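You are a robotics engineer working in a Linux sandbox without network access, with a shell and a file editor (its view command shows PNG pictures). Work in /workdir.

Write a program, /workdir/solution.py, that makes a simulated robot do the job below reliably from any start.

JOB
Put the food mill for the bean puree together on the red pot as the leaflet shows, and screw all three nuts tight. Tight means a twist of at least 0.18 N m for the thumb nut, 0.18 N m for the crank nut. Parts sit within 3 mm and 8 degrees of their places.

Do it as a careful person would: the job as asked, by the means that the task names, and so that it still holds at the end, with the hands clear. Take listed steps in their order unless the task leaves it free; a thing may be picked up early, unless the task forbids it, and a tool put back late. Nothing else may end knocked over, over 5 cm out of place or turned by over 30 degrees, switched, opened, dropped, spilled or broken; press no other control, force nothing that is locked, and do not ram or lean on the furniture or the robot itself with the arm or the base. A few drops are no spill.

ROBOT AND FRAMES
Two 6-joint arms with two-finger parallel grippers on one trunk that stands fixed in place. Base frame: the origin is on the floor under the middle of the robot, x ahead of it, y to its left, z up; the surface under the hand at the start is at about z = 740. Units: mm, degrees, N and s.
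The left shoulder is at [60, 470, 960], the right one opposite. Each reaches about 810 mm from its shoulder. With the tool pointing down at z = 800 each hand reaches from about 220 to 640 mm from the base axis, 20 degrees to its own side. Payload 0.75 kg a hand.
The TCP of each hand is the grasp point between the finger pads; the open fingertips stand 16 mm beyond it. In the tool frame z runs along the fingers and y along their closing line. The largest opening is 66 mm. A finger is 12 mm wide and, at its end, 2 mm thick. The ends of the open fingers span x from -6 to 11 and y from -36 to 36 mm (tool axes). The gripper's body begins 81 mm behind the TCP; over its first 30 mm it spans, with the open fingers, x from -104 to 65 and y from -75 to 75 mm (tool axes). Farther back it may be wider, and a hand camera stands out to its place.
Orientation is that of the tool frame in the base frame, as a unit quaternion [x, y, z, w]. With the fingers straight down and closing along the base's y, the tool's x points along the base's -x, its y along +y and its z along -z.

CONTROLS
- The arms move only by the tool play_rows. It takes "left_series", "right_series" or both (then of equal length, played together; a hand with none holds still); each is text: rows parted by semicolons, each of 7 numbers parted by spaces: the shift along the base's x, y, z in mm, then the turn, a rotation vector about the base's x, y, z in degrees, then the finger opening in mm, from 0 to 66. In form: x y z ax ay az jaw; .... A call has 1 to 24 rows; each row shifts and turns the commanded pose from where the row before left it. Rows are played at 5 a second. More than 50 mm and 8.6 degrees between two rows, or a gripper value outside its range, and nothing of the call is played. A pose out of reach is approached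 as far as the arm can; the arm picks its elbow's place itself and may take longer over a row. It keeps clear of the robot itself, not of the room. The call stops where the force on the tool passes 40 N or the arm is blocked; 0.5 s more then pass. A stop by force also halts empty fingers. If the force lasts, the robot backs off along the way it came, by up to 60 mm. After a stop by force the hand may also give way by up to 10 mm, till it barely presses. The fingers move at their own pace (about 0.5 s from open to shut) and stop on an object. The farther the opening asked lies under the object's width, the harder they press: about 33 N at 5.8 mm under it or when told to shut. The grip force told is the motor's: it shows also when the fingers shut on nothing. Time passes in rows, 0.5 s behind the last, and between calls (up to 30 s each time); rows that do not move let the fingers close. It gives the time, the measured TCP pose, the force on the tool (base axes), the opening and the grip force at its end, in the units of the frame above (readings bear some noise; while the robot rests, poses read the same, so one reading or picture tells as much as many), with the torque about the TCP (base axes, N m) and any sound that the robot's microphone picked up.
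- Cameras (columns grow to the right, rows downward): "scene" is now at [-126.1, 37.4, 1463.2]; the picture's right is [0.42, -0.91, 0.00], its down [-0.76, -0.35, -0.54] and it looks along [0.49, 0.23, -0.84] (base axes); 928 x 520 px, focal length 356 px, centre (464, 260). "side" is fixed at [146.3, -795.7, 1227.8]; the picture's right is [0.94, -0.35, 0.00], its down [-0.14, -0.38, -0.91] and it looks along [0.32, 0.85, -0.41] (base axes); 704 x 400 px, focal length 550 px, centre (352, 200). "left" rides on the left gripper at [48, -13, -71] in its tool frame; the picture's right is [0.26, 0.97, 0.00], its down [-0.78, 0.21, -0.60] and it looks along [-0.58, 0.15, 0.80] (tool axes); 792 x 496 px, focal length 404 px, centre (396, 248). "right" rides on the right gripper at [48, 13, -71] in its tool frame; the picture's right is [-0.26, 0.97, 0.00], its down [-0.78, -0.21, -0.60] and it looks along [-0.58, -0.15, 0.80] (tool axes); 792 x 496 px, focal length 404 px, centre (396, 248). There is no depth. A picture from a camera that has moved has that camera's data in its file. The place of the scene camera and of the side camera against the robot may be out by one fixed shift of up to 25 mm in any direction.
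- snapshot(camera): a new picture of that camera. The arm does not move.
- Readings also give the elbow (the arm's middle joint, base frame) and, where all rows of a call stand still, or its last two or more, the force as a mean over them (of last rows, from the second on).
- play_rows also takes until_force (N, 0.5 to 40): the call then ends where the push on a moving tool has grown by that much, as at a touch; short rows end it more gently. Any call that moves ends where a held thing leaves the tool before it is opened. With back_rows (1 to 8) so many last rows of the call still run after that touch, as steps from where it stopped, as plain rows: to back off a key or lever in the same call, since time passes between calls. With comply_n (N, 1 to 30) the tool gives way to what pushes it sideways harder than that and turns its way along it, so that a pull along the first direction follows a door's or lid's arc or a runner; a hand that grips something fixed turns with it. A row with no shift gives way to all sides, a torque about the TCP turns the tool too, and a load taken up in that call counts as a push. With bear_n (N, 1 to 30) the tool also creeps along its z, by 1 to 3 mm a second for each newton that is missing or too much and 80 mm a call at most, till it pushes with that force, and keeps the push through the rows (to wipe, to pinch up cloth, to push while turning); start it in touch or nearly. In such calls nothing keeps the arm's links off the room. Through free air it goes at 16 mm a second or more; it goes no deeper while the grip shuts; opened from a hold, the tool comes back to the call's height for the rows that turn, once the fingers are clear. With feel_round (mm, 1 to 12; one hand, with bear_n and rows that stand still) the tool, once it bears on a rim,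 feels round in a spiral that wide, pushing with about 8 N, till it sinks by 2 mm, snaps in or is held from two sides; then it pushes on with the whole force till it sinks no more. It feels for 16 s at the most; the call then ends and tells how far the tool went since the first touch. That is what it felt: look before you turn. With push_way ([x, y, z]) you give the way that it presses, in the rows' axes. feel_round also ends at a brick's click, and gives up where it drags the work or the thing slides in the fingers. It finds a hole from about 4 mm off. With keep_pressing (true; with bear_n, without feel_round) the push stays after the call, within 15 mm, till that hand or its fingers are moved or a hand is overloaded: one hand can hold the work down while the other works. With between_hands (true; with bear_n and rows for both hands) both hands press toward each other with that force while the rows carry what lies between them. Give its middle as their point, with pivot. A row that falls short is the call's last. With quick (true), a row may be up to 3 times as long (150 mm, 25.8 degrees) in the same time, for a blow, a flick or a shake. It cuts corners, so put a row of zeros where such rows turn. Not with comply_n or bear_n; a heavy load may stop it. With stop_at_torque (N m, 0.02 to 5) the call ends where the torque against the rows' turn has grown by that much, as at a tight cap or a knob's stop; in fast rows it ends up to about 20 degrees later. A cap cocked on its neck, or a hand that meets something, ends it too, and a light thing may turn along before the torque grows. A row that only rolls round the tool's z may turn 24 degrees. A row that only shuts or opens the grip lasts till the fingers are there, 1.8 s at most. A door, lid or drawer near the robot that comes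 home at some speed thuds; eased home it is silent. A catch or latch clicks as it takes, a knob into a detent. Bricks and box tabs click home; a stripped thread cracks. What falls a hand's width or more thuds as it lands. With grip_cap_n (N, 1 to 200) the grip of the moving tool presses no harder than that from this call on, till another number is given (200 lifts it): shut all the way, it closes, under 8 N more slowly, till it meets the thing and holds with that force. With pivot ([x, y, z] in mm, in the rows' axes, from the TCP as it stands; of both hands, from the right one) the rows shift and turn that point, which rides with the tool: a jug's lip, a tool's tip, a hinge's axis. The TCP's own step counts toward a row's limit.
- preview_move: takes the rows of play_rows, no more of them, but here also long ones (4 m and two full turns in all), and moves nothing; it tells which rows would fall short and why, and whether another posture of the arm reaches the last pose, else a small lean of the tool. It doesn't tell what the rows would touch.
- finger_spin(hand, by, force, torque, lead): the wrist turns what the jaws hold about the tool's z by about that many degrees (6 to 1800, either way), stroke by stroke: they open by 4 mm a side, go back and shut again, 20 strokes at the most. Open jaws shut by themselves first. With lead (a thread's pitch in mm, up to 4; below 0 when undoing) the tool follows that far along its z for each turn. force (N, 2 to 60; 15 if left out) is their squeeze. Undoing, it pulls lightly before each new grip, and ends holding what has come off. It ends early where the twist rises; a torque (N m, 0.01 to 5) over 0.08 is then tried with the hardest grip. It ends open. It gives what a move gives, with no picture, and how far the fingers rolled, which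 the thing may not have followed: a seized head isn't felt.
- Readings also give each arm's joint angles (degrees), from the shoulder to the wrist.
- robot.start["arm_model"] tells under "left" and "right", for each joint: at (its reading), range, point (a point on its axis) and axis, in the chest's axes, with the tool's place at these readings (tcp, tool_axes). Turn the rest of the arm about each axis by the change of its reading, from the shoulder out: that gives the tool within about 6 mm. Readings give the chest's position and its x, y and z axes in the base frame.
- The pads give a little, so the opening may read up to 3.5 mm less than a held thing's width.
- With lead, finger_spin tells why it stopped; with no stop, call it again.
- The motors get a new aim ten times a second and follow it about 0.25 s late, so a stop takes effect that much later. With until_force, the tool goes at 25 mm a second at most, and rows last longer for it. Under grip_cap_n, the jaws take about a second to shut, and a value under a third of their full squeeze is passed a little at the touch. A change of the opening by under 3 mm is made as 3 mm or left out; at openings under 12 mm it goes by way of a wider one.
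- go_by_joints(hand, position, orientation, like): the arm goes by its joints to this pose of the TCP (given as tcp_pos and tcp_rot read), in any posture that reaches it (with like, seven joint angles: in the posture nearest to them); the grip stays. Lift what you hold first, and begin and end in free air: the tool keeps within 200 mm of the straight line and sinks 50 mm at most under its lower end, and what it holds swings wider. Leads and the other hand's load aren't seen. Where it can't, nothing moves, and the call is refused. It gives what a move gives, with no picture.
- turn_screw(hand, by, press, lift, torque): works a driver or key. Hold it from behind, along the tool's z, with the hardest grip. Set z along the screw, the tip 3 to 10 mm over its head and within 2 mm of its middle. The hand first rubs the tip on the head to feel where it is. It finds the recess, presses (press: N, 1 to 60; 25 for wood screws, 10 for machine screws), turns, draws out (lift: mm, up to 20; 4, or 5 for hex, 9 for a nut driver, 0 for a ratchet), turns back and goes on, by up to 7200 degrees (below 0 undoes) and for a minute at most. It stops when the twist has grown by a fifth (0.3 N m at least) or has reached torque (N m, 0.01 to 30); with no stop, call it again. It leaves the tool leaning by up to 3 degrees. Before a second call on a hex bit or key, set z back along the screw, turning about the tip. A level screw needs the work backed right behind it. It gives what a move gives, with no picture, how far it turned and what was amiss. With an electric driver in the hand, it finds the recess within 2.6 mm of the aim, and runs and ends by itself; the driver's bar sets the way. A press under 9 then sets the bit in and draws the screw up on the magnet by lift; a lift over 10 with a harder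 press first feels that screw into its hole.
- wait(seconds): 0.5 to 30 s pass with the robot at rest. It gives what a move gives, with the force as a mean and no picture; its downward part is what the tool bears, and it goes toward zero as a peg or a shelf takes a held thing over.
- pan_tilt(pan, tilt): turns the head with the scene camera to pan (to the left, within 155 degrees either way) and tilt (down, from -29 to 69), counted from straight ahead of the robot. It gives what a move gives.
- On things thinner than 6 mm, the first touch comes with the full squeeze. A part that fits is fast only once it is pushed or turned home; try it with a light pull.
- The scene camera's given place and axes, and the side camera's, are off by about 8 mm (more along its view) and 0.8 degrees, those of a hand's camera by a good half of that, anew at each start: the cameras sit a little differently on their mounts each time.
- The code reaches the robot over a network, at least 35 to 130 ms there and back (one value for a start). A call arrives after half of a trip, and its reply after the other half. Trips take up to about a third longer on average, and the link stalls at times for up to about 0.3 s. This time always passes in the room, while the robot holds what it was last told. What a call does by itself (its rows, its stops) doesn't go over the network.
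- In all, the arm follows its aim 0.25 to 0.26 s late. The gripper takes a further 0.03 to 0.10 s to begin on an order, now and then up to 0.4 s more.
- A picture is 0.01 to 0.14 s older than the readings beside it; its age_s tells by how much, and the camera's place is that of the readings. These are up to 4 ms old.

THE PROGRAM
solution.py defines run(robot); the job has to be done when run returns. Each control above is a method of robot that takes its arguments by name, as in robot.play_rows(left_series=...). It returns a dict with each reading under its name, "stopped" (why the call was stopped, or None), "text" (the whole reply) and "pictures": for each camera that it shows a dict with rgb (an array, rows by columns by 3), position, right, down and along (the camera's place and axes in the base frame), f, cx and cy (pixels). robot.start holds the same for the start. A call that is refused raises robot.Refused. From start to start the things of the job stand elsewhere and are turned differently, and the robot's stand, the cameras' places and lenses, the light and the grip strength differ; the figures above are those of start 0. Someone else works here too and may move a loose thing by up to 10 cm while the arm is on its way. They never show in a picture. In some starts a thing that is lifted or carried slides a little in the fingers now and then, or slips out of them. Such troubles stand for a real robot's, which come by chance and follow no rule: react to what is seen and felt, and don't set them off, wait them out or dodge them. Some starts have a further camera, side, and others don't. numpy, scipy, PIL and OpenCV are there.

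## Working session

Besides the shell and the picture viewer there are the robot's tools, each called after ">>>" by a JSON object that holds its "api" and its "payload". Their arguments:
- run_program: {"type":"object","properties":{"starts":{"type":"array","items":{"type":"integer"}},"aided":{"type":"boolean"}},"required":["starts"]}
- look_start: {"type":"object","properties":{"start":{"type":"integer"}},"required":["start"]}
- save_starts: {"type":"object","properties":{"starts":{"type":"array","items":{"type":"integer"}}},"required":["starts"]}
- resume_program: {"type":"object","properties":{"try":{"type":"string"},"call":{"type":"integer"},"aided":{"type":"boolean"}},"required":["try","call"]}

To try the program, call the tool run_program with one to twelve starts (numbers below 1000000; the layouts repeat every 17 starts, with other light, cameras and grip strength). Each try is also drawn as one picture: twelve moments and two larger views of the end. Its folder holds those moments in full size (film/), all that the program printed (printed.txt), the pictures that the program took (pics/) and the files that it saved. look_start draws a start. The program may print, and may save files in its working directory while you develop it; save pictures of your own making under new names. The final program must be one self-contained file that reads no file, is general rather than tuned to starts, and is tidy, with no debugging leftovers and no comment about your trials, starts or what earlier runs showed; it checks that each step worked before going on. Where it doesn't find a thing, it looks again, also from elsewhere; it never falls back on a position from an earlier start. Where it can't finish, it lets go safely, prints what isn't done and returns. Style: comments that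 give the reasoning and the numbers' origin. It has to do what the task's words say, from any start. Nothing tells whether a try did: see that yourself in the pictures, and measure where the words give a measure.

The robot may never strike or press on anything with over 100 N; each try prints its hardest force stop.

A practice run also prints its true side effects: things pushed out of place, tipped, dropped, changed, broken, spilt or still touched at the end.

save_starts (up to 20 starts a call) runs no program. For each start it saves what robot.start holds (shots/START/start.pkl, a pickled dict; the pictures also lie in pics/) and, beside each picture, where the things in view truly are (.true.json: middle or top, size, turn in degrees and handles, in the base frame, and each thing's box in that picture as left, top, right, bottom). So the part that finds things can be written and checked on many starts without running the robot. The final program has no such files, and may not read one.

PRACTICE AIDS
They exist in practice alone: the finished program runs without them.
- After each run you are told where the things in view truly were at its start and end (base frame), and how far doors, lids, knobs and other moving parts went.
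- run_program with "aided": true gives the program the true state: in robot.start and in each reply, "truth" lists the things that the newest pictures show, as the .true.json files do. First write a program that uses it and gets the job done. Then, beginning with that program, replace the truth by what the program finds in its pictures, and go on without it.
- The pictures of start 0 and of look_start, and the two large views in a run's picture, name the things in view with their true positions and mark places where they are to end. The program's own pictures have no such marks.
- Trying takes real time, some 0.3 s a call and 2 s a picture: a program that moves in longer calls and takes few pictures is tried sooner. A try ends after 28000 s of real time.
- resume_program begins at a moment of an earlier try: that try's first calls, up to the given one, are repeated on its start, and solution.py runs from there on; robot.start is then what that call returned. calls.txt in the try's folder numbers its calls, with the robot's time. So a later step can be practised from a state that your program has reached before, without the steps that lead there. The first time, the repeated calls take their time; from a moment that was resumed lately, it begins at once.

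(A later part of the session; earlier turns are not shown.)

```bash
cd /workdir; cat src/i_hands.py
```

```text
# ----------------------------------------------------------------------------------------
# Keeping track of the things with the cameras.
# ----------------------------------------------------------------------------------------

# How well a pose is known before a picture is taken: mm along x, y, z, then degrees.
JUST_FOUND = (30, 30, .2, .1, .1, 7)
JUST_SET_DOWN = (2.5, 2.5, .2, .1, .1, 4)
NUDGED = (9, 9, 2, .5, .5, 8)
ASKEW = (4, 4, 5, 5, 5, 8)
JUST_GRIPPED = (1.2, .3, .8, .7, 2, 1)
SLID_IN_GRIP = (5, 1, 5, 4, 9, 5)
NEAR_FIT = np.diag([1, 1, 1, .1, .1, 2.])       # the covariance for fitting once more

GOOD_FIT = 0.42         # share of an outline on edges: 0.5 to 0.9 if true, 0.2 by chance
SURE_FIT = 0.75         # an outline that is two pixels off stays under this
GOOD_FIND = 0.12        # that share times the Finder's score, which is 0.3 or more if true
EXPECTED = 0.35         # stands in for the Finder's score where a thing is thought to be

# Convex hulls round a finger, its root and its slide, in the tool's frame with y from the pad.
FINGER_HULLS = (
    [(7.8, 0, 16.2), (-1.8, 0, 16.2), (7.8, 2.5, 16.2), (-24, 6, -45), (-24, 29, -45),
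     (20.5, 29, -45), (20.5, 4, -45)],
    [(18, 3, -28), (18, 24, -26), (31, 4, -46), (31, 32, -46), (-24, 6, -45), (-24, 32, -45)],
    [(x, y, z) for x, z in ((-24, -46), (15, -52), (15, -62)) for y in (0, 38)])


class Watch:
    def __init__(self, robot):
        self.robot, self.world = robot, World(robot.start)
        self.left, self.right = (Arm(robot, self.world, hand) for hand in ('left', 'right'))
        self.standing = []                      # the Things on the table and in the mill
        self.mill = []                          # of these, the pot and what is seated on it
        self.held = {'left': None, 'right': None}
        self.fingers = {hand: self.world.assume(Thing(None, hand), np.eye(4), [.1] * 6)
                        for hand in self.held}
        self.refuted = []                       # where a close look didn't bear out a find
        self.head_view = self.table_top = None

    def room(self, *without, reserved=(), spare=0.):
        things = [thing for thing in self.standing if thing not in without]
        return Room(self.world, things, reserved, spare)

    def loose(self, part):
        return [thing for thing in self.standing if thing.part is part and thing not in self.mill]

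    def missing(self):
        known = [thing.part for thing in [*self.standing, *self.held.values()] if thing]
        return [part for part in MARKS
                for _ in range((2 if part is THUMB_NUT else 1) - known.count(part))]

    def on_table(self, rings):
        """Whether they stand on it, with 15 mm to spare for what the head camera may be out."""
        return all(cv2.pointPolygonTest(self.table_top, (x, y), True) > min(radius, 70) + 15
                   for x, y, _, radius, _ in rings)

    def stand(self, part, T, sigma, rise=0.):
        self.standing.append(self.world.assume(Thing(part, rise=rise), righted(T), sigma))
        return self.standing[-1]

    def look(self, arm):
        """A hand camera's picture, with the fingers marked as covering it."""
        view, fingers = arm.look(), self.fingers[arm.hand]
        for thing in list(self.world.things):
            if thing not in (*self.standing, *self.held.values(), *self.fingers.values()):
                self.world.forget(thing)
        if arm.width > 60 and len(fingers.fits) < 6:            # they tell where the camera sits
            fit = Fit(view, finger_shape(arm.width), *self.world.expect(view, fingers))
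            if fit.support > GOOD_FIT:
                self.world.learn(fingers, fit)
        for hull in FINGER_HULLS:
            for side in (1, -1):
                points = (np.array(hull) + (0, arm.width / 2, 0)) * (1, side, 1)
                view.block(carried(inv(self.world.mount(arm.hand)), points), 3)
        return view

    def covering(self, view, thing):
        """The other things that may hide some of this one, as the camera sees them."""
        if thing.hand:
            return []
        others = [other for other in self.standing
                  if other is not thing and norm(other.place - thing.place) < 300]
        others += [self.held[view.camera]] if self.held.get(view.camera) else []
        return [(other.part.shape, self.world.seen_from(view, other)) for other in others]

    def fit(self, view, thing):
        return Fit(view, thing.part.shape, *self.world.expect(view, thing),
                   self.covering(view, thing))

    def measure(self, view, thing, least_shown=0.12, fit=None):
        """Learn from the picture and tell True if it shows the thing about where it is thought
        to be. Tell False if it shows that the thing isn't there, None if it leaves that open."""
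        fit = fit or self.fit(view, thing)
        trace(self, view, thing, fit, fit.support > GOOD_FIT and fit.shown > least_shown)
        if fit.support > GOOD_FIT and fit.shown > least_shown:
            self.world.learn(thing, fit)
            return True
        return False if fit.support < .28 and fit.shown > .3 else None

    def confirm(self, view, thing, sigma):
        """Measure the thing, and allow that it has moved by `sigma` if that fits clearly better."""
        fit = self.fit(view, thing)
        if fit.support < SURE_FIT:
            moved = self.world.suppose(Thing(thing.part, thing.hand, thing.rise), thing.T, sigma)
            other = Fit(view, thing.part.shape, *self.world.expect(view, moved),
                        self.covering(view, thing))
            if other.support > max(fit.support, GOOD_FIT) + .06 and other.shown > .7 * fit.shown:
                note('  moved', thing.part.name, fit.support, other.support, change_between(fit.T, other.T))
                self.world.assume(thing, thing.T, sigma)
                fit = other
        return self.measure(view, thing, fit=fit)

    def measure_others(self, view, without):
        """Whatever else is in plain view helps to calibrate the arm."""
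        for thing in self.standing:
            T = self.world.seen_from(view, thing)
            if (thing is not without and thing not in self.mill[2:] and thing.part is not LEAFLET
                    and 80 < T[2, 3] and norm(T[:3, 3]) < 420
                    and view.is_open(view.project(T[:3, 3]))):
                self.measure(view, thing, least_shown=0.6)

    def finder(self, view, without=None):
        finder = Finder(self.world, view)
        for thing in self.standing + (self.refuted if view is self.head_view else []):
            if thing is not without:
                finder.explain(thing.part, thing.T)
        return finder

    def fit_anew(self, view, part, T):
        """Fit the part to the picture near T, wherever the robot's calibration would put it."""
        guess = self.world.suppose(Thing(part, rise=0.), righted(T), JUST_FOUND)
        (seen, covariance), others = self.world.expect(view, guess), self.covering(view, guess)
        covariance[:2] = covariance[:, :2] = 0
        covariance[[0, 1], [0, 1]] = 5. ** 2    # the step of the Finder's grid
        fit = Fit(view, part.shape, seen, covariance, others)
        if fit.support < .65:
            fit = max(fit, Fit(view, part.shape, fit.T, covariance, others), key=lambda f: f.support)
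        if part in (POT, PADDLE) and fit.support > GOOD_FIT - .1:
            fit = Fit(view, part.shape, best_yaw(view, part, fit.T, others), NEAR_FIT, others)
        return fit

    def locate(self, view, finder, part, area, former=None):
        """Search the area for the part and tell its Thing, or None. That is the `former` one
        if it hasn't moved; otherwise the former is struck off."""
        self.standing = [thing for thing in self.standing if thing is not former]
        candidates = finder.search(part, area, None if part is LEAFLET else self.table_top)
        if former:
            candidates.insert(0, (EXPECTED, self.world.eye(view) @ self.fit(view, former).T))
        fit, most = None, GOOD_FIND
        for score, T in candidates:
            if score > most:
                other = self.fit_anew(view, part, T)
                worth = score * other.support * min(1.5 * other.shown, 1)
                if other.support > GOOD_FIT + .06 and worth > most:
                    fit, most = other, worth
        if fit is None:
            return None
        thing = None
        if former:
            seen, covariance = self.world.expect(view, former)
            off = yaw_of(inv(seen) @ fit.T)
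            same = fit.T @ upright((0, 0, 0), wrap(off, part.period or 1e-3) - off)
            change = change_between(seen, same)
            if change @ np.linalg.solve(covariance + np.eye(6), change) < 30:
                thing = former
                fit = Fit(view, part.shape, same, NEAR_FIT, self.covering(view, former))
                self.standing.append(former)
        thing = thing or self.stand(part, self.world.eye(view) @ fit.T, JUST_FOUND)
        trace(self, view, thing, fit, True)
        self.world.learn(thing, fit)
        if thing is not former: note('found', part.name, 'worth', most, thing.place, yaw_of(thing.T), former and former.place)
        return thing

    def find_missing(self, view):
        if not self.missing():
            return
        finder = self.finder(view)
        for part in self.missing():
            thing = self.locate(view, finder, part, LEAFLET_AREA if part is LEAFLET else WORK_AREA)
            if thing:
                finder.explain(part, thing.T)

    def watch_table(self):
        """Check with the head camera that the loose things are still where they were, and search
        for those that aren't. What isn't found elsewhere is left for a close look to settle."""
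        view = View('scene', self.robot.snapshot(camera='scene')['pictures']['scene'])
        self.head_view, self.table_top = view, Finder(self.world, view).table_top()
        for thing in list(self.standing):
            if thing.rise == 0 and thing not in self.mill and thing.part is not LEAFLET:
                fit = self.fit(view, thing)
                if fit.shown > .6 and fit.support < GOOD_FIT:
                    note('doubt', thing.part.name, fit.support, thing.place)
                    if not self.locate(view, self.finder(view, thing), thing.part, WORK_AREA, thing):
                        self.standing.append(thing)
                elif fit.support > GOOD_FIT and not thing.fits:
                    self.world.learn(thing, fit)
        self.find_missing(view)


# ----------------------------------------------------------------------------------------
# Going about the table, picking things up and setting them down.
# ----------------------------------------------------------------------------------------

class Workbench(Watch):
    def __init__(self, robot):
        super().__init__(robot)
        self.taken_from = None                  # the pose that the held part had

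    def lowest(self, arm, T):
        """Height of the lowest point of the hand and of what it holds, with the tool at T."""
        points, held = hand_points(round(arm.jaw)), self.held[arm.hand]
        if held:
            rings = held.part.bodies
            points = np.vstack([points] + [carried(held.T, rings[:, :3] * (1, 1, 0) + np.outer(
                rings[:, 3], heading(a))) for a in range(0, 360, 90)])
        return carried(T, points)[:, 2].min()

    def overhead(self, arm, T):
        """T, raised till hand and load pass over every part; the paddle is the tallest."""
        top = max([self.world.table + PADDLE.height] + [
            thing.place[2] + thing.part.height for thing in self.standing if thing.rise != 0])
        return within_reach(arm.chain, shifted(T, UP * max(top + 22 - self.lowest(arm, T), 0)))

    def rise(self, arm, rest=0):
        """Straight up, out of whatever stands round the hand."""
        start, end = arm.tool, self.overhead(arm, arm.tool)
        height = end[2, 3] - start[2, 3]
        if height > 8:
            steps = np.unique(np.minimum(np.cumsum([3, 7, 14] + [24] * 12), height))
            arm.follow([self.world.joints_for(arm.hand, within_reach(
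                arm.chain, shifted(start, UP * step))) for step in steps], rest)

    def travel(self, arm, T, speed=40.):
        """Up, over and down to T."""
        if norm((T - arm.tool)[:2, 3]) > 25 or norm(change_between(arm.tool, T)[3:]) > 20:
            self.rise(arm)
            over = self.overhead(arm, T)
            if over[2, 3] < T[2, 3] + 5:
                return arm.swing(T, speed)
            arm.swing(over, speed, rest=1)
        arm.glide(T, speed=20.)

    def park(self, arm):
        """Out of the other arm's way and out of the head camera's view of the table."""
        angle = 35 if arm is self.left else -10                # the table ends farther to the left
        place = arm.chain.shoulder + 250 * heading(angle) + 30 * UP
        if norm(arm.tool[:3, 3] - place) > 30:
            self.travel(arm, upright(place, angle) @ DOWN)

    def viewpoint(self, arm, tool, place, distance):
        """The tool, turned as in `tool`, where its camera sees `place` clear of the fingers."""
        slant = np.interp(distance, (240, 330), (25, 32)) * RAD    # large things need the middle
        direction = np.array([-np.sin(slant), 0, np.cos(slant)])
        spot = self.world.mount(arm.hand)[:3, 3] * (1, 0, 1) + distance * direction
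        return self.overhead(arm, shifted(tool, place - carried(tool, spot)))

    def survey(self):
        """With both arms out of the way, the head camera sees the whole table."""
        self.park(self.left)
        self.park(self.right)
        if self.head_view is None:
            self.robot.pan_tilt(pan=14, tilt=52)                # at the middle of the work area
        self.watch_table()

    def sweep(self, part):
        """Search with the hands' cameras, which see what is hidden from the head."""
        for arm in (self.left, self.right):
            inward = -np.sign(arm.chain.shoulder[1])
            for radius, angle in ((230, 55), (230, 25), (230, -5), (400, 0), (400, 28), (400, 55)):
                if part in self.missing():
                    place = arm.chain.shoulder + radius * heading(inward * angle) + 80 * UP
                    self.travel(arm, upright(place, inward * angle) @ pose(turn=(0, 15, 0)) @ DOWN)
                    self.find_missing(self.look(arm))
            self.park(arm)

    def require(self, part):
        """Look over the table, and tell the loose Thing of this kind that is handiest."""
        self.survey()
        if not self.loose(part):
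            self.sweep(part)
        if not self.loose(part):
            raise Trouble('the %s is not found standing on the table' % part.name)
        return min(self.loose(part), key=lambda thing: (
            thing.rise == 0, norm(thing.place - self.left.chain.shoulder)))

    def inspect(self, arm, thing, tool):
        """Look at the thing from above with the tool turned as in `tool`. Tell its Thing, which
        is a new one if it has been moved, or None if it isn't near."""
        part = thing.part
        middle = carried(thing.T, np.r_[part.bodies[:, :2].mean(0), part.height / 2])
        self.park(self.right if arm is self.left else self.left)
        self.travel(arm, self.viewpoint(arm, tool, middle, 330 if part in (POT, BOWL, BAR) else 240))
        view = self.look(arm)
        if thing.rise is None:                  # it lies in the mill, but not as it should
            if self.confirm(view, thing, ASKEW):
                return thing
            return self.standing.remove(thing)
        # Someone may have moved it by up to 100 mm.
        area = thing.place[:2] + np.array([[-125], [125]])
        found = self.locate(view, self.finder(view, thing), part, area, thing)
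        if found is None:
            note('refuted', part.name, thing.place)
            return self.refuted.append(thing)
        self.measure_others(view, found)
        self.table_top = Finder(self.world, self.head_view).table_top()    # better calibrated now
        return found

    def reach_round(self, arm, thing, grasp):
        """Bring the open fingers down to the grasp, looking twice on the way. Tells whether the
        thing is there."""
        def above(height):
            return within_reach(arm.chain, shifted(thing.T @ grasp.G, UP * height))

        self.travel(arm, above(45))
        if not self.confirm(self.look(arm), thing, NUDGED):
            return False
        arm.jaw = grasp.grip.opening
        arm.glide(above(18), PAD, speed=10.)
        arm.settle(above(18), PAD, within=1.6, tries=3)
        arm.glide(above(5), PAD)
        if self.measure(self.look(arm), thing) is False:
            return False
        arm.glide(above(0), PAD, speed=2.5, touching=True)
        arm.settle(above(0), PAD, within=1.2, tries=2)
        return True

    def close_in(self, arm, thing, grasp):
        """Shut the fingers on the thing. Tells the tool's offset from the grasp, or None, with
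        the hand open and raised, if the thing isn't there."""
        if self.reach_round(arm, thing, grasp):
            offset = change_between(thing.T @ grasp.G, arm.tool)[:3] * (1, 0, 1)
            arm.grip(0)
            note('gripped', thing.part.name, arm.width, offset)
            if grasp.grip.agrees(arm.width):
                return offset
        self.withdraw(arm, grasp.grip.opening)
        self.world.assume(thing, thing.T, NUDGED)
        return None

    def withdraw(self, arm, opening):
        """Open no wider than there is room for, and go up."""
        arm.grip(opening)
        self.rise(arm)
        arm.jaw = arm.OPEN

    def pick(self, arm, thing, grasp):
        """Take the thing up. Tells False, with the hand empty, if it isn't where it was."""
        offset = self.close_in(arm, thing, grasp)
        if offset is None:
            return False
        if thing.rise == 0:
            self.taken_from = thing.T
        self.standing.remove(thing)
        self.held[arm.hand] = self.world.assume(Thing(thing.part, arm.hand),
                                                shifted(grasp.held, -offset), JUST_GRIPPED)
        self.rise(arm, rest=2)
        self.check_grip(arm, self.look(arm))
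        return True

    def holds(self, arm):
        held = self.held[arm.hand]
        return held is not None and any(grip.agrees(arm.width) for grip in held.part.grips)

    def check_grip(self, arm, view):
        """Measure how the part lies in the fingers now."""
        held = self.held[arm.hand]
        note('  in hand was', inv(held.T)[:3, 3], rotvec(inv(held.T @ DOWN)[:3, :3]))
        self.world.assume(held, held.T, JUST_GRIPPED)
        if not (self.holds(arm) and self.confirm(view, held, SLID_IN_GRIP)):
            raise Trouble('the %s is not seen in the fingers' % held.part.name)
        return held

    def let_go(self, arm, sigma, rise=0.):
        held, self.held[arm.hand] = self.held[arm.hand], None
        thing = self.stand(held.part, arm.tool @ held.T, sigma, rise)
        self.withdraw(arm, arm.width + 18)
        return thing

    def set_down(self, arm, there, by_sight=True):
        """Put the held part on the table, pressing a little so that it surely stands."""
        held = self.held[arm.hand]
        self.travel(arm, shifted(there, UP * 20) @ inv(held.T), speed=30.)
        if by_sight:
            self.check_grip(arm, self.look(arm))
        arm.glide(shifted(there, UP * 6) @ inv(held.T), held.place)
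        arm.glide(shifted(there, UP * -3.5) @ inv(held.T), held.place, speed=2., touching=True)
        note('set down', (arm.tool @ held.T - there)[2, 3])
        self.let_go(arm, JUST_SET_DOWN if by_sight else NUDGED)
```

```bash
cd /workdir; cat src/j_mill.py
```

```text
# ----------------------------------------------------------------------------------------
# Bringing each part into the left hand. Only that hand can stand upright over the mill, so
# what it can't take upright is first put down nearer to it, by either hand.
# ----------------------------------------------------------------------------------------

# From the left shoulder in plan view, how far away a part should stand at most to be taken in
# each way.
FARTHEST = {UPRIGHT: 565, TILTED: 680, RIGHT_HAND: np.inf}


class Fetching(Workbench):
    def spots(self, room, thing, arm, way):
        """Free places on the table for this arm to put the thing, each with a cost, best first.
        The left arm keeps off the strip that the right one needs for handing over."""
        places = grid(*WORK_AREA, 14.).reshape(-1, 3) + self.world.table * UP
        left, right, far = (np.hypot(*(places - point)[:, :2].T) for point in (
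            self.left.chain.shoulder, self.right.chain.shoulder, thing.place))
        rings, radius = room.rings, 60 if thing.part in (SIEVE, PADDLE) else 15
        gap = (np.hypot(places[:, :1] - rings[:, 0], places[:, 1:2] - rings[:, 1])
               - rings[:, 3]).min(1) - radius
        cost = np.maximum(50 - gap, 0) / 2 + np.maximum(left - FARTHEST[way] + 40, 0) / 8
        if arm is self.right:
            own, cost = right, cost + np.maximum(right - 540, 0) / 12 + far / 300
        else:
            own, cost = left, cost + np.maximum(800 - right, 0) / 12 + far / 80
        cost += np.maximum(280 - own, 0) / 4
        free = (gap > 10) & (own > 200) & (own < 725)
        free &= left < FARTHEST[way] + 45 * (arm is self.left)
        return [(cost[i], places[i]) for i in np.argsort(cost)
                if free[i] and self.on_table([(*places[i, :2], 0, radius, 0)])]

    def plan_move(self, thing, options, without=(), reserved=(), seat=None):
        """The arm, the grasp and the new pose for putting the thing off the `reserved` rings.
        The first of the `options` that works is used: an arm, and how the thing is taken next."""
        room = self.room(thing, *without)
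        later = self.room(thing, *without, reserved=reserved, spare=3.)
        for arm, way in options:
            def suits(there):
                return (self.on_table(bodies_at(thing.part, there))
                        and later.gap_round(thing.part, there) > 10
                        and can_take(later, way, thing.part, there, seat))

            carry = plan_carry(room, arm.hand, thing.part, thing.T,
                               self.spots(later, thing, arm, way), suits)
            if carry:
                return (arm, *carry)
        return None

    def plan(self, thing, seat, *without):
        """The same for a part that is due; the pose is None if it can go straight to its seat."""
        if thing.rise is None:                  # the hand goes where it went to lay it there
            without, seat = self.mill, None
        room = self.room(thing, *without)
        grasp = fitting_grasp(room, thing.part, thing.T, seat)
        if grasp:
            return self.left, grasp, None
        options = [(self.left, UPRIGHT), (self.right, UPRIGHT)]
        if not can_take(room, TILTED, thing.part, thing.T):
            options.append((self.right, TILTED))
        # Farther out still, the hand tilts so much that it can only bring the part a bit nearer.
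        options += [(arm, way) for arm, way in ((self.left, TILTED), (self.right, RIGHT_HAND))
                    if norm((thing.place - arm.chain.shoulder)[:2]) > FARTHEST[TILTED]]
        return self.plan_move(thing, options, without, seat=seat)

    def take(self, thing, planner, plan):
        """Have a close look at the thing and plan anew. Then take it, and put it down again if
        the plan says so."""
        arm, grasp, _ = plan
        looking = Grasp(grasp.grip, grasp.yaw, min(grasp.tilt, 28))    # more straightens the wrist
        thing = self.inspect(arm, thing, thing.T @ looking.G)
        plan = thing and planner(thing)
        note('plan', thing and thing.part.name, plan and (plan[0].hand, plan[1].yaw, plan[1].tilt, plan[1].lean, plan[2] is not None and plan[2][:2, 3].round()))
        if plan and plan[0] is arm and self.pick(arm, thing, plan[1]) and plan[2] is not None:
            self.set_down(arm, plan[2])

    def clear_away(self, thing, reserved):
        """Put the thing somewhere off the reserved rings. Tells False if there is no way."""
        def planner(thing):
            options = [(arm, way) for way in FARTHEST for arm in (self.left, self.right)]
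            return self.plan_move(thing, options, reserved=reserved)

        note('blocker', thing.part.name)
        plan = planner(thing)
        if plan:
            self.take(thing, planner, plan)
        return plan is not None

    def movable(self, without):
        """The other loose parts, the nearest first."""
        return sorted((thing for thing in self.standing if thing is not without
                       and thing.part.grips and thing not in self.mill),
                      key=lambda thing: norm(thing.place - without.place))

    def rake(self, bar):
        """Near the platform the hand has no room to straddle the bar. Reach behind it with both
        fingers, tilted away from the platform, and draw it out. Tells False if there is no way."""
        arm, side = self.left, np.sign(bar.T[0, 1])
        out = side * bar.T[:3, 1] * np.clip(PLATFORM[0] + 100 - bar.place[0], 25, 80)
        swept = np.vstack([bodies_at(BAR, shifted(bar.T, share * out)) for share in (.3, .7, 1)])
        for other in self.movable(bar):
            if gap_between(bodies_at(other.part, other.T), swept) < 10:
                return self.clear_away(other, swept + (0, 0, 0, 30, 0))
        behind, room = Grip((0, -side * 29, 3), Arm.OPEN, spare=0), self.room(bar)
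        costs = {grasp: grasp.cost + room.cost('left', bar.T @ grasp.G, Arm.OPEN) for grasp in (
            Grasp(behind, yaw + skew, tilt) for yaw in (90, 270) for skew in (0, 6, -6)
            for tilt in (15, 25, 35, -15, -25, -35))}
        grasp = min(costs, key=costs.get)
        note('plan', 'rake', out, grasp.yaw, grasp.tilt, costs[grasp])
        if costs[grasp] == np.inf or room.gap_round(BAR, shifted(bar.T, out)) < 5:
            return False
        if self.inspect(arm, bar, bar.T @ grasp.G) is bar and self.reach_round(arm, bar, grasp):
            start, gap = arm.tool, out / norm(out) * 8      # between the fingers and the bar
            arm.glide(shifted(start, out + gap), PAD, speed=4., touching=True)
            arm.glide(shifted(start, out + 3 * UP), PAD, touching=True)
            self.world.assume(bar, shifted(bar.T, out), NUDGED)
        self.withdraw(arm, Arm.OPEN)
        return True

    def make_room(self, thing, seat):
        """Move the loose part that is in the way of taking the thing or of handing it over;
        if no single one is, the nearest."""
        others = self.movable(thing)
        for other in others:
            plan = self.plan(thing, seat, other)
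            if plan:
                places = [thing.place] + ([] if plan[2] is None else [plan[2][:3, 3]])
                if self.clear_away(other, [(x, y, 0, 100, 0) for x, y, _ in places]):
                    return
        if thing.part is BAR and thing.place[0] < PLATFORM[0] + 90 and self.rake(thing):
            return
        for other in others:
            if (norm(other.place - thing.place) < 160
                    and self.clear_away(other, [(*thing.place[:2], 0, 160, 0)])):
                return
        raise Trouble('no way is found to take up the %s' % thing.part.name)

    def fetch(self, part, seat):
        """Get the part into the left hand, upright and turned so that it can go on the seat."""
        for _ in range(10):
            thing = self.require(part)
            plan = self.plan(thing, seat)
            if plan:
                self.take(thing, lambda thing: self.plan(thing, seat), plan)
            else:
                self.make_room(thing, seat)
            if self.held['left']:
                return
        raise Trouble('the %s could not be taken up' % part.name)


# ----------------------------------------------------------------------------------------
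# Laying the parts on their seats.
# ----------------------------------------------------------------------------------------

# For each part: what centres it, the height above its seat where it is clear of everything
# below, and the heights where it can catch on an edge. All follow from the parts' sizes.
FITS = {BOWL: (POT, 59, [12]), SIEVE: (BOWL, 98, [8]), PADDLE: (SIEVE, 95, [15.8]),
        BUSH: (PADDLE, 75, [61, 52.5]), BAR: (BOWL, 33, [22, 10]),
        THUMB_NUT: (BOWL, 23, [12]), CRANK: (PADDLE, 22, [15, 7.5]),
        CRANK_NUT: (PADDLE, 38, [12.5])}
ON_THREAD = {THUMB_NUT: 6.3, CRANK_NUT: 6.3}    # how high a nut rests before it is turned
COVERS = {PADDLE: SIEVE, BAR: BUSH}
SWIVEL = {BAR: .3, CRANK: 2.}   # degrees of turning to and fro for each mm of rubbing round

TOUCHED = (1.2, 1.2, .3, .5, .5, 1.5)           # the parts have 1 to 3 mm of play
PUSHED = (3, 3, .3, .5, .5, 4)
JUST_FITTED = (1.5, 1.5, 1.5, 1.5, 1.5, 2)


class Assembly(Fetching):
    def in_mill(self, part):
        return [thing for thing in self.mill if thing.part is part]

    def next_seat(self, part):
        """The pose that the part is to take, in the frame of the part that centres it."""
        rise = UP * (SEAT[part] - SEAT.get(FITS[part][0], 0))
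        if part is THUMB_NUT:
            taken = [inv(self.in_mill(BOWL)[0].T) @ nut.T for nut in self.in_mill(THUMB_NUT)]
            return pose(rise + (-STUD if taken and taken[0][0, 3] > 0 else STUD, 0, 0))
        if part is PADDLE:
            along = crank_side(self.world, self.in_mill(BOWL)[0].T)
            return upright(rise, along - yaw_of(self.in_mill(SIEVE)[0].T))
        return pose(rise)

    def on_carrier(self, part, seat):
        return self.in_mill(FITS[part][0])[0].T @ seat

    def measure_mill(self, view, sigma=None):
        """Measure the mill's parts. After a touch, `sigma` says how far the pot and the bowl may
        have gone; the rest rides on the bowl."""
        covered = [COVERS.get(thing.part) for thing in self.mill]
        answers, moved = [], np.eye(4)
        for thing in self.mill:
            before = thing.T
            if sigma:
                self.world.assume(thing, righted(moved @ thing.T),
                                  sigma if thing.part in (POT, BOWL) else TOUCHED)
            if thing.part not in covered:
                answers.append(self.measure(view, thing))
            if thing.part is BOWL:
                moved = thing.T @ inv(before)
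        note('seen', answers)
        if False in answers and True not in answers:
            raise Trouble('the %s is not where it was' % self.mill[-1].part.name)

    def view_mill(self, sigma):
        """Measure the mill from above, with the fingers open and empty. Tells the picture."""
        arm = self.left
        middle = self.mill[0].place + UP * max(SEAT.get(self.mill[-1].part, 0), 60)
        self.travel(arm, self.viewpoint(arm, level(arm.tool), middle, 260))
        view = self.look(arm)
        self.measure_mill(view, sigma)
        return view

    def goal(self, part, seat, height, aside=(0, 0, 0), swivel=0.):
        """The tool's pose that holds the part so high above its seat."""
        T = self.on_carrier(part, seat) @ upright(UP * height, swivel)
        return shifted(T, aside) @ inv(self.held['left'].T)

    def offset(self, part, seat):
        """Where the held part is in the frame of its seat."""
        return change_between(self.on_carrier(part, seat), self.left.tool @ self.held['left'].T)

    def approach(self, part, rolls):
        """Bring the held part to just above its close fit, and tell the seat."""
        arm, held, clear = self.left, self.held['left'], FITS[part][1]
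        _, T = best_turn(self.room(), part, self.on_carrier(part, self.next_seat(part)), held.T,
                         arm.width + 14, rolls)
        seat = inv(self.on_carrier(part, np.eye(4))) @ T
        # From a little behind, the camera sees past the held part to its seat.
        behind = self.goal(part, seat, 0)[:3, 0] * (12 + min(part.bodies[0, 3], 60))
        self.travel(arm, self.overhead(arm, self.goal(part, seat, clear + 20, behind)), speed=30.)
        self.sight(PUSHED if part is BOWL else None)
        arm.glide(within_reach(arm.chain, self.goal(part, seat, clear + 12)), held.place, speed=12.)
        self.sight()
        arm.settle(within_reach(arm.chain, self.goal(part, seat, clear + 12)), held.place, 1.5, 2)
        return seat

    def sight(self, sigma=None):
        """One picture shows both the held part and the mill, whatever the arm's errors are."""
        view = self.look(self.left)
        self.check_grip(self.left, view)
        self.measure_mill(view, sigma)

    def line_up(self, part, seat, sigma):
        arm, held, height = self.left, self.held['left'], FITS[part][2][0] + 5
        arm.glide(self.goal(part, seat, height), held.place, speed=8.)
        self.sight(sigma)
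        arm.settle(self.goal(part, seat, height), held.place, within=0.7, tries=3)
        note('lined up', self.offset(part, seat))

    def push(self, part, seat, height):
        """Aim the part at that height, and tell whether it gets within 3.5 mm of it. If it is
        caught, rub it round in widening circles; the arm then presses with about 2 N a mm."""
        arm = self.left
        arm.glide(self.goal(part, seat, height), self.held['left'].place, speed=2.5, touching=True)
        for radius in (2., 3.5, None):
            note('pushed to', height, self.offset(part, seat))
            if self.offset(part, seat)[2] < max(height, 0) + 3.5:
                return True
            if radius:
                sizes = radius * np.minimum(np.r_[1:13, 0] / 4, 1)
                arm.follow([self.world.joints_for('left', self.goal(
                    part, seat, height, size * heading(60 * i),
                    size * SWIVEL.get(part, 0) * np.sin(0.8 * i))) for i, size in enumerate(sizes)],
                    2, touching=True)
        return False

    def insert(self, part, rolls=(-180, 180)):
        """Fetch the part and lower it on to its seat, or a nut on to its thread."""
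        self.fetch(part, self.on_carrier(part, self.next_seat(part)))
        arm, seat, rest = self.left, self.approach(part, rolls), ON_THREAD.get(part, 0.)
        heights = [catch - 7 for catch in FITS[part][2] if catch - 7 > rest + 3] + [rest - 3]
        for attempt in range(4):
            self.line_up(part, seat, TOUCHED if attempt else None)
            if all(self.push(part, seat, height) for height in heights):
                # The hand may have come down while the part slid up in the fingers.
                self.check_grip(arm, self.look(arm))
                offset = self.offset(part, seat)
                note('inserted', offset)
                if offset[2] < rest + 3.2 and norm(offset[3:5]) < 3.5:
                    return
        raise Trouble('the %s does not go on to its seat' % part.name)

    def admit(self, thing):
        """Count the thing as part of the mill if a look from above shows it on its seat. The
        limits are the job's 3 mm with 1 mm for measuring, and half of its 8 degrees."""
        part = thing.part
        if not self.confirm(self.view_mill(TOUCHED), thing, ASKEW):
            note('not seen on its seat', part.name)
            return False
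        D = inv(self.on_carrier(part, self.next_seat(part))) @ thing.T
        note('placed', part.name, D[:3, 3], lean_of(D), wrap(yaw_of(D), part.period or 1e-3))
        if (norm(D[:2, 3]) > 4 or D[2, 3] > ON_THREAD.get(part, 0) + 4 or lean_of(D) > 4
                or abs(wrap(yaw_of(D), part.period or 1e-3)) > 8):
            return False
        thing.rise = None if part in ON_THREAD else SEAT[part]
        self.mill.append(thing)
        return True

    def put_on(self, part):
        self.insert(part)
        if not self.admit(self.let_go(self.left, JUST_FITTED, None)):
            raise Trouble('the %s is not seen lying on its seat' % part.name)
```

```bash
cd /workdir; cat src/k_nuts.py src/l_pot.py src/m_job.py; cat dev/hooks.py build.py
```

```text
# ----------------------------------------------------------------------------------------
# Screwing the nuts on.
# ----------------------------------------------------------------------------------------

STROKE = (-166., 166.)          # the wrist rolls 175 degrees either way
LET_GO = 50.                    # an opening that clears the nut, and the knob beside it
THREAD = 6 * 360.               # a nut goes down by 6 mm, at a pitch of 1 mm
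# The job asks for 0.18 N m. A reading scatters by 0.04, so the mean of two has to be 3.5 sigma
# above that, or the mean of five 2 sigma.
TIGHT, TIGHT_ENOUGH = 0.28, 0.22


class Screwing(Assembly):
    def __init__(self, robot):
        super().__init__(robot)
        self.tight = []                         # the nuts that are done
        self.turned, self.drags = 0., []        # of the nut at hand: its turn, the wrist's friction
        self.fork = None                        # the right hand's pose while it holds the crank

    def height_of(self, nut):
        """How far the nut still is above what it is to clamp."""
        return nut.place[2] - self.world.table - SEAT[nut.part]

    def round_nut(self, nut, above=0.):
        """The tool's pose with the wrist's axis on the nut and the pads on its upper 12.5 mm."""
        tips = self.world.table + SEAT[nut.part] + nut.part.height - 12.5 + above
        tips += np.clip(self.height_of(nut), 0, ON_THREAD[nut.part])
        T = level(self.left.tool)
        return shifted(T, np.r_[nut.place[:2], tips] - carried(T, (0, 0, FINGERTIP)))

    def regrip(self, nut, roll):
        """Open, roll back, set the wrist's axis on the nut and shut."""
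        arm, tips = self.left, (0, 0, FINGERTIP)
        arm.grip(LET_GO)
        self.steady_crank()
        arm.roll(roll)
        self.drags.append(abs(arm.twist))
        self.world.assume(nut, righted(nut.T), (4, 4, 1.5, .3, .3, 1))
        if not self.confirm(self.look(arm), nut, NUDGED):
            raise Trouble('the %s is not seen on its thread' % nut.part.name)
        T = self.round_nut(nut)
        for _ in range(4):
            error = arm.error(T, tips)
            if norm(error[:2]) > 1.6 or abs(error[2]) > 2.5:
                arm.glide(T, tips, rest=2)
        arm.grip(0)
        note('regrip: nut up', self.height_of(nut), nut.place[:2], 'err', arm.error(T, tips)[:5], 'w', arm.width, 'drag', self.drags[-1])
        if not nut.part.grips[0].agrees(arm.width):
            raise Trouble('the %s is not between the fingers' % nut.part.name)

    def tighten(self, last_roll):
        """Turn on in steps of 3.5 degrees, each of which adds about 0.07 N m once the nut bears
        and nothing yields. Tells whether it got tight; weak fingers slip short of the aim."""
        arm, twists, drag = self.left, [0.], float(np.median(self.drags))
        while arm.rolled < last_roll and len(twists) < 26 and np.mean(twists[-2:]) < TIGHT:
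            arm.roll(arm.rolled + 3.5)
            twists.append(arm.twist - drag)
        note('tighten', drag, np.array(twists))
        return np.mean(twists[-2:]) >= TIGHT or np.mean(twists[-5:]) > TIGHT_ENOUGH

    def screw(self, nut, rolls):
        """Run the nut, which the fingers hold, down stroke by stroke till the twist rises, then
        tighten it. A twist that rises early comes from a finger that has met something."""
        arm = self.left
        for _ in range(int(1.7 * THREAD / (rolls[1] - rolls[0])) + 3):
            start = arm.rolled
            stopped = start < rolls[1] - 15 and arm.roll(rolls[1], 11., stop_at_torque=0.11)['stopped']
            self.turned += arm.rolled - start
            note('stroke', self.turned / 360, arm.twist, stopped and stopped[20:70])
            if stopped and (self.turned > .75 * THREAD or self.height_of(nut) < 2):
                self.regrip(nut, np.clip(arm.rolled - 40, rolls[0], rolls[1] - 90))
                if self.tighten(rolls[1]):
                    self.tight.append(nut)
                    arm.grip(LET_GO)
                    return
            self.regrip(nut, rolls[0])
        raise Trouble('the %s does not get tight' % nut.part.name)

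    def hold_nut(self, part, rolls):
        """Have the fingers shut on a nut that is on its thread: the last one if that isn't
        tight yet, or else a new one."""
        arm, nut = self.left, self.mill[-1]
        if nut.part is part and nut not in self.tight:
            roll = np.mean(rolls)
            facing = upright((0, 0, 0), bearing(nut.place - arm.chain.shoulder) - roll) @ DOWN
            self.travel(arm, self.overhead(arm, shifted(facing, nut.place)))
            arm.jaw = LET_GO
            for above in (25, 0):
                self.confirm(self.look(arm), nut, NUDGED)
                arm.glide(self.round_nut(nut, above))
            self.regrip(nut, rolls[0])
            return nut
        self.insert(part, (rolls[0], rolls[1] - 40))
        held, self.held['left'] = self.held['left'], None
        self.mill.append(self.stand(part, arm.tool @ held.T, JUST_FITTED, None))
        self.turned, self.drags = 0., []
        return self.mill[-1]

    def screw_thumb_nut(self):
        self.screw(self.hold_nut(THUMB_NUT, STROKE), STROKE)
        self.withdraw(self.left, LET_GO)
        self.view_mill(PUSHED)

    def square_bowl(self):
        """Screwing the thumb nuts may drag the bowl round on the pot. Turn it back by the bar's
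        middle, where that puts no twist on the nuts."""
        arm, pot, bowl, bar = self.left, self.mill[0], self.mill[1], self.in_mill(BAR)[0]
        for _ in range(3):
            askew = wrap(yaw_of(bowl.T) - yaw_of(pot.T), 180)
            note('bowl askew', askew)
            grasp = fitting_grasp(Room(self.world, []), BAR, bar.T, None)
            if abs(askew) < 2.5 or grasp is None or self.close_in(arm, bar, grasp) is None:
                return
            goal = arm.rolled + askew
            for _ in range(3):
                arm.roll(goal + (goal - arm.rolled) / 4, rate=2.)
            self.withdraw(arm, grasp.grip.opening)
            self.view_mill(PUSHED)

    # --- the crank nut: the shaft would turn with it, so the right hand holds the crank ---

    def hold_crank(self, G):
        """Slide the right hand's fingers round the knob, to the pose G in the crank's frame. They
        leave it 2 mm either side, so that they can't tilt the crank or pull at the mill."""
        arm, crank, T = self.right, Thing(CRANK), self.in_mill(CRANK)[0].T
        arm.jaw = LET_GO
        self.travel(arm, T @ G @ pose((0, 0, -110)), speed=30.)
        for distance in (45, 0):
            # This posture is new to the arm's model, so the knob is measured from here.
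            self.fork, view = T @ G, self.look(arm)
            if not self.confirm(view, self.world.assume(crank, T, (5, 5, 5, .5, .5, 2)), NUDGED):
                raise Trouble('the crank is not seen by the right hand')
            note('knob', change_between(T, crank.T))
            T, self.fork = crank.T, crank.T @ G
            arm.glide(self.fork @ pose((0, 0, -distance)), FORK)
            arm.settle(self.fork @ pose((0, 0, -distance)), FORK, within=1.5, tries=2)
        arm.grip(30)

    def steady_crank(self, within=4.):
        """The right wrist yields to the crank's push and sags with time: bring it back."""
        for _ in range(3):
            if self.fork is not None and norm(self.right.error(self.fork, FORK)[:3]) > within:
                note('fork off by', self.right.error(self.fork, FORK))
                self.right.glide(self.fork, FORK, speed=3.)

    def release_crank(self):
        arm = self.right
        arm.grip(LET_GO)
        arm.glide(arm.tool @ pose((0, 0, -90)), speed=10.)
        self.fork = None
        self.park(arm)
        arm.jaw = arm.OPEN

    def square_crank(self, G):
        """Lead the held crank by its knob till it lies along the bar, and let it go. The square's
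        play leaves the paddle 7 degrees behind it, so the crank is set half as far ahead."""
        crank, bar = self.in_mill(CRANK)[0], self.in_mill(BAR)[0]
        for attempt in range(3):
            askew = wrap(yaw_of(crank.T) - yaw_of(bar.T), 180) - 3.5
            note('crank askew', askew)
            if attempt and abs(askew) < 2.7:
                return
            if attempt:
                self.park(self.left)
                self.hold_crank(G)
            # The fingers have to cross their play, which is worth 1.5 degrees, before they push.
            turn = -askew - 1.5 * (np.sign(askew) if attempt else -1)
            self.fork = self.fork @ inv(G) @ upright((0, 0, 0), turn) @ G
            self.steady_crank(within=2.)
            self.release_crank()
            for thing in self.in_mill(PADDLE) + [crank]:
                self.world.assume(thing, thing.T @ upright((0, 0, 0), -askew), TOUCHED)
            self.confirm(self.view_mill(PUSHED), crank, (1.5, 1.5, .3, .5, .5, 8))

    def screw_crank_nut(self):
        crank = self.in_mill(CRANK)[0]
        cost, fork = fork_round_knob(self.room(crank, *self.in_mill(CRANK_NUT)), crank.T)
        note('fork', cost, fork[:3, 3], fork[:3, 2])
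        if cost == np.inf:
            raise Trouble('the right hand does not reach the crank')
        # The long side of the left gripper's body has to keep 65 degrees off the right hand.
        away = wrap(bearing(crank.place - self.left.chain.shoulder) - bearing(-fork[:3, 2]))
        rolls = max((STROKE[0], away - 65), (away + 65, STROKE[1]), key=np.diff)
        note('rolls', away, rolls)
        G = inv(crank.T) @ fork
        nut = self.hold_nut(CRANK_NUT, rolls)
        self.hold_crank(G)
        self.screw(nut, rolls)
        self.withdraw(self.left, LET_GO)
        self.square_crank(G)


# ----------------------------------------------------------------------------------------
# Drawing the pot to where the hands can work on it. It is too heavy to lift, so it slides.
# ----------------------------------------------------------------------------------------

def work_cost(world, T, spare):
    """How awkward a mill at T is to work on. The left hand must stand upright over both studs,
    and the right one must reach the knob from the crank's side. `spare` mm are left in hand."""
    left, right = (world.chains[hand].shoulder for hand in ('left', 'right'))
    along = crank_side(world, T)
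    stud = max(norm((T[:3, 3] + side * STUD * heading(along) - left)[:2]) for side in (1, -1))
    to_right = right - T[:3, 3] - KNOB * heading(along)
    knob, aside = norm(to_right[:2]), abs(wrap(bearing(to_right) - along))
    if stud > 562 - spare or knob > 748 - spare or aside > 55 - spare / 2:
        return np.inf
    return max(stud - 530, 0) / 6 + max(knob - 710, 0) / 8


def slide(A, B, count):
    """Poses on the way from A to B: the middle goes straight while the yaw turns evenly."""
    return [upright(A[:3, 3] + share * (B - A)[:3, 3],
                    yaw_of(A) + share * wrap(yaw_of(B) - yaw_of(A)))
            for share in np.linspace(0, 1, count + 1)[1:]]


class PotMoving(Screwing):
    IN_THE_WAY, SHUT_IN = 7., 6.                # costs, in which 30 mm of sliding count 1

    def hindrances(self, pot, site):
        """The rings that the pot sweeps on its way to the site and that the mill takes there,
        and what each other thing costs. It is in the way if the pot would meet it, and shut in
        if no hand could lift it from beside the mill."""
        swept = np.vstack([bodies_at(POT, T) for T in slide(pot.T, site, 4)])
        mill, costs = mill_at(self.world, site), {}
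        for thing in self.standing:
            part, rings = thing.part, bodies_at(thing.part, thing.T)
            if part is LEAFLET:
                near = site is not pot.T and gap_between(rings, np.r_[swept, mill]) < 14
                costs[thing] = np.inf if near else 0.
            elif part is not POT:
                beside = bodies_at(POT, site) if part is BOWL else mill     # the bowl goes first
                room = Room(self.world, self.loose(LEAFLET), [beside], spare=2.)
                gap = gap_between(rings, beside)
                costs[thing] = np.clip(40 - gap, 0, 45) / 15
                if site is not pot.T and gap_between(rings, swept) < 14:
                    costs[thing] = self.IN_THE_WAY
                elif gap < 8 or gap < 90 and not any(can_take(room, way, part, thing.T)
                                                     for way in (TILTED, RIGHT_HAND)):
                    costs[thing] = self.SHUT_IN
        return np.r_[swept, mill], costs

    def best_site(self, pot):
        """Where the pot had best stand: near, little turned, and with little to clear away."""
        sites = []
        for place in grid((280, 0), (620, 400), 12.).reshape(-1, 3) + self.world.table * UP:
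            for turn in range(-75, 76, 15):
                T = upright(place, yaw_of(pot.T) + turn)
                cost = work_cost(self.world, T, 12) + norm(place - pot.place) / 30 + abs(turn) / 5
                if cost < np.inf and self.on_table([(*place[:2], 0, 84, 0)]):
                    sites.append((cost, T))
        best, least = None, np.inf
        for cost, T in sorted(sites, key=lambda site: site[0]):
            if cost < least:
                cost += sum(self.hindrances(pot, T)[1].values())
            if cost < least and self.rim_grasp(pot, T, Room(self.world, self.loose(LEAFLET))):
                best, least = T, cost
        if best is None:
            raise Trouble('no place is found where both hands reach the pot')
        return best

    def rim_grasp(self, pot, site, room):
        """The pot trails the fingers, so they take the rim on the side that leads. The handles
        are at 0 and 180 degrees."""
        best, least = None, np.inf
        for around in (*range(30, 151, 15), *range(210, 331, 15)):
            for yaw in POT_RIM.yaws:
                grasp = Grasp(POT_RIM, yaw)
                grasp.G = upright((0, 0, 0), around) @ grasp.G
                astray = wrap(bearing((site - pot.T)[:3, 3]) - yaw_of(pot.T) - around - 90)
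                cost = abs(astray) / 3 + sum(room.cost('left', T @ grasp.G, POT_RIM.opening)
                                             for T in (pot.T, *slide(pot.T, site, 2)))
                rolls = [self.left.chain.joints(T @ grasp.G)[5] for T in (pot.T, site)]
                if cost < least and abs(rolls[1] - rolls[0]) < 150:
                    best, least = grasp, cost
        return best

    def drag(self, pot, site):
        arm, grasp = self.left, self.rim_grasp(pot, site, self.room(pot))
        if grasp is None:
            raise Trouble('no way is found to take hold of the pot')
        if self.close_in(arm, pot, grasp) is None:
            return
        G = inv(pot.T) @ arm.tool
        count = int(max(norm((site - pot.T)[:3, 3]) / 5, abs(yaw_of(inv(pot.T) @ site)))) + 1
        arm.follow([self.world.joints_for('left', T @ G) for T in slide(pot.T, site, count)], 2,
                   touching=True)
        arm.haul(site @ G, within=2.)
        note('dragged', arm.error(site @ G))
        self.world.assume(pot, righted(arm.tool @ inv(G)), (8, 8, .2, .1, .1, 8))
        self.withdraw(arm, POT_RIM.opening + 6)

    def place_pot(self):
        """Have the pot stand where the mill can be built on it, with room round it."""
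        arm = self.left
        for _ in range(16):
            pot = self.require(POT)
            facing = upright((0, 0, 0), bearing(pot.place - arm.chain.shoulder)) @ DOWN
            pot = self.inspect(arm, pot, facing)
            if pot is None:
                continue
            site = pot.T if work_cost(self.world, pot.T, 0) < np.inf else self.best_site(pot)
            reserved, costs = self.hindrances(pot, site)
            blockers = [thing for thing in costs if costs[thing] >= self.SHUT_IN]
            note('site', 'pot at', pot.place[:2], yaw_of(pot.T), 'to', site[:2, 3], yaw_of(site), [b.part.name for b in blockers])
            if any(self.clear_away(thing, reserved + (0, 0, 0, 15, 0)) for thing in blockers):
                continue
            if site is pot.T:
                self.mill = [pot]
                return
            if self.IN_THE_WAY in costs.values():
                raise Trouble('the way of the pot can not be cleared')
            self.drag(pot, site)
        raise Trouble('the pot could not be brought within reach')


# ----------------------------------------------------------------------------------------
# The job.
# ----------------------------------------------------------------------------------------

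LEAFLET_ORDER = (POT, BOWL, SIEVE, PADDLE, BUSH, BAR, THUMB_NUT, THUMB_NUT, CRANK, CRANK_NUT)
MOST_TRIES = 6                                  # for one step


class Job(PotMoving):
    def done(self):
        """How many of the leaflet's steps are done."""
        return sum(thing.part not in ON_THREAD or thing in self.tight for thing in self.mill)

    def do_step(self, part):
        if part is POT:
            self.place_pot()
        elif part is THUMB_NUT:
            self.screw_thumb_nut()
        elif part is CRANK_NUT:
            self.screw_crank_nut()
        else:
            if part is CRANK:
                self.square_bowl()
            self.put_on(part)

    def free_hands(self):
        """Put back what is still held, and bring both hands clear of everything."""
        for arm in (self.left, self.right):
            arm.take_over(arm.play([np.zeros(6)] * 2))
            if self.held[arm.hand] and arm.width > 1.5:
                self.rise(arm)
                self.set_down(arm, self.taken_from, by_sight=False)
            self.held[arm.hand] = None
            if arm is self.right and self.fork is not None:
                self.release_crank()
            self.withdraw(arm, arm.jaw or arm.width + 18)
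            self.park(arm)

    def take_stock(self, part):
        """After a mishap with this part, find out how things stand now."""
        if len(self.mill) > self.done():        # a nut has to show that it is still on its thread
            self.mill.pop()
        self.survey()
        if self.mill and part in self.missing():               # it may have slipped on to its seat
            self.stand(part, self.on_carrier(part, self.next_seat(part)), JUST_FITTED, None)
        in_mill = [thing for thing in self.loose(part) if thing.rise is None]
        if in_mill:
            self.admit(in_mill[0])
        elif part is BOWL:                      # someone may have moved the empty pot
            self.mill = []

    def work(self):
        """Do step after step; after a mishap, take stock and try again."""
        mishaps, upset = [], False
        while self.done() < len(LEAFLET_ORDER) and mishaps.count(self.done()) < MOST_TRIES:
            step = self.done()
            try:
                if upset:
                    self.free_hands()
                    self.take_stock(LEAFLET_ORDER[step])
                else:
                    self.do_step(LEAFLET_ORDER[step])
                upset = False
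                checkpoint(self, '%d_%d' % (self.done(), len(mishaps)))
            except (Trouble, self.robot.Refused) as trouble:
                note('TROUBLE', trouble)
                print('Trouble with the %s: %s.' % (LEAFLET_ORDER[step].name, trouble))
                mishaps.append(step)
                upset = True


def run(robot):
    job = Job(robot)
    job.work()
    try:
        job.free_hands()
    except (Trouble, robot.Refused) as trouble:
        print('The hands may not be clear: %s.' % trouble)
    undone = [part.name for part in LEAFLET_ORDER[job.done():]]
    print('Not done: %s.' % ', '.join(undone) if undone else 'The mill is together and tight.')


# ======================= development hooks =======================
import pickle, os, time, sys
np.set_printoptions(suppress=True, linewidth=220, precision=2)
NAMES={'enamel pot':POT,'mill bowl':BOWL,'sieve disc':SIEVE,'mill paddle':PADDLE,'spacer bush':BUSH,'bridge bar':BAR,'crank':CRANK,'thumb nut':THUMB_NUT,'crank nut':CRANK_NUT}
DEV={'calls':0,'t':0,'truth':{},'n':0,'last':None}
class Proxy:
    def __init__(self,robot): self._r=robot; self.start=robot.start; self.Refused=robot.Refused
    def __getattr__(self,name):
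        f=getattr(self._r,name)
        def call(**k):
            o=f(**k); DEV['calls']+=1; DEV['t']=o.get('t',DEV['t'])
            if 'left_tcp_pos' in o: DEV['last']=o
            if o.get('sound'): note('SOUND',o['sound'])
            if o.get('stopped') and 'torque' not in o['stopped']: note('STOPPED',o['stopped'])
            if o.get('truth'):
                DEV['truth']=o['truth']
                with open('truth.txt','a') as g:
                    for t in truths():
                        if t['name'] in NAMES: print(DEV['calls'],t['name'],t['centre'],'yaw',t['yaw'],'tilt',t['tilt'],t['foot_top_z'],file=g)
            return o
        return call
def note(*a):
    with open('notes.txt','a') as f: print('[%d %.0fs]'%(DEV['calls'],DEV['t']),*[np.round(x,2) if isinstance(x,(float,np.floating)) else x for x in a],file=f)
def truths():
    t=DEV['truth']; return t['things'] if isinstance(t,dict) else t
TRACE={'view':None,'items':[]}
def flush_trace():
    v=TRACE['view']
    if v is not None and TRACE['items']:
        im=cv2.resize(TRACE['rgb'][...,::-1],None,fx=2,fy=2,interpolation=cv2.INTER_CUBIC)
        for k,(name,pix,good,sup,shown) in enumerate(TRACE['items']):
            for p in pix: cv2.circle(im,tuple(np.rint(((p+.5)*2-.5)*16).astype(int)),16,(0,255,0) if good else (255,0,255),-1,cv2.LINE_AA,4)
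            cv2.putText(im,'%s %.2f %.2f'%(name,sup,shown),(8,28+26*k),0,.8,(0,200,0) if good else (255,0,255),2)
        cv2.imwrite('fit_%04d.jpg'%TRACE['call'],im,[cv2.IMWRITE_JPEG_QUALITY,70])
    TRACE['items']=[]
def trace(bench,view,thing,fit,good):
    if view is not TRACE['view']: flush_trace(); TRACE.update(view=view,rgb=view.rgb,call=DEV['calls'])
    T0=bench.world.seen_from(view,thing)
    o=Outline(view,thing.part.shape,fit.T,bench.covering(view,thing))
    TRACE['items'].append((thing.part.name+('*' if thing.hand else ''),o.pixels,good,fit.support,fit.shown))
    with open('fits.txt','a') as f: print(DEV['calls'],view.camera,thing.part.name,'held' if thing.hand else '','OK' if good else '--','sup %.2f shown %.2f'%(fit.support,fit.shown),change_between(T0,fit.T),file=f)
def _named():
    out={k:v for k,v in globals().items() if isinstance(v,Part) or (isinstance(v,type) and v.__module__==Part.__module__)}
    for k,v in list(out.items()):
        if isinstance(v,Part):
            for i,g in enumerate(v.grips): out['%s.%d'%(k,i)]=g
    return out
def checkpoint(job,label,extra=None):
    flush_trace()
    ids={id(v):k for k,v in _named().items()}; ids[id(job.robot)]='robot'
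    class P(pickle.Pickler):
        def persistent_id(s,o): return ids.get(id(o))
    with open('ck_%s.pkl'%label,'wb') as f: P(f).dump((job,DEV['calls'],extra))
    note('=== checkpoint',label,'call',DEV['calls'],'cpu %.0f'%time.process_time())
def restore(robot,path):
    names=_named(); names['robot']=robot
    class U(pickle.Unpickler):
        def persistent_load(s,k): return names[k]
    job,DEV['calls'],extra=U(open(path,'rb')).load()
    return job,extra
_run=globals().get('run')
def run(robot):
    robot=Proxy(robot)
    try: (globals().get('main') or _run)(robot)
    finally: flush_trace(); note('end cpu %.0f'%time.process_time())
import sys,glob
# build.py [extra files...]: concatenates src/ (and development extras) into solution.py
files=sorted(glob.glob('/workdir/src/[0a-z]_*.py'))+sys.argv[1:]
open('/workdir/solution.py','w').write(''.join(open(f).read() for f in files))
compile(open('/workdir/solution.py').read(),'solution.py','exec')
```

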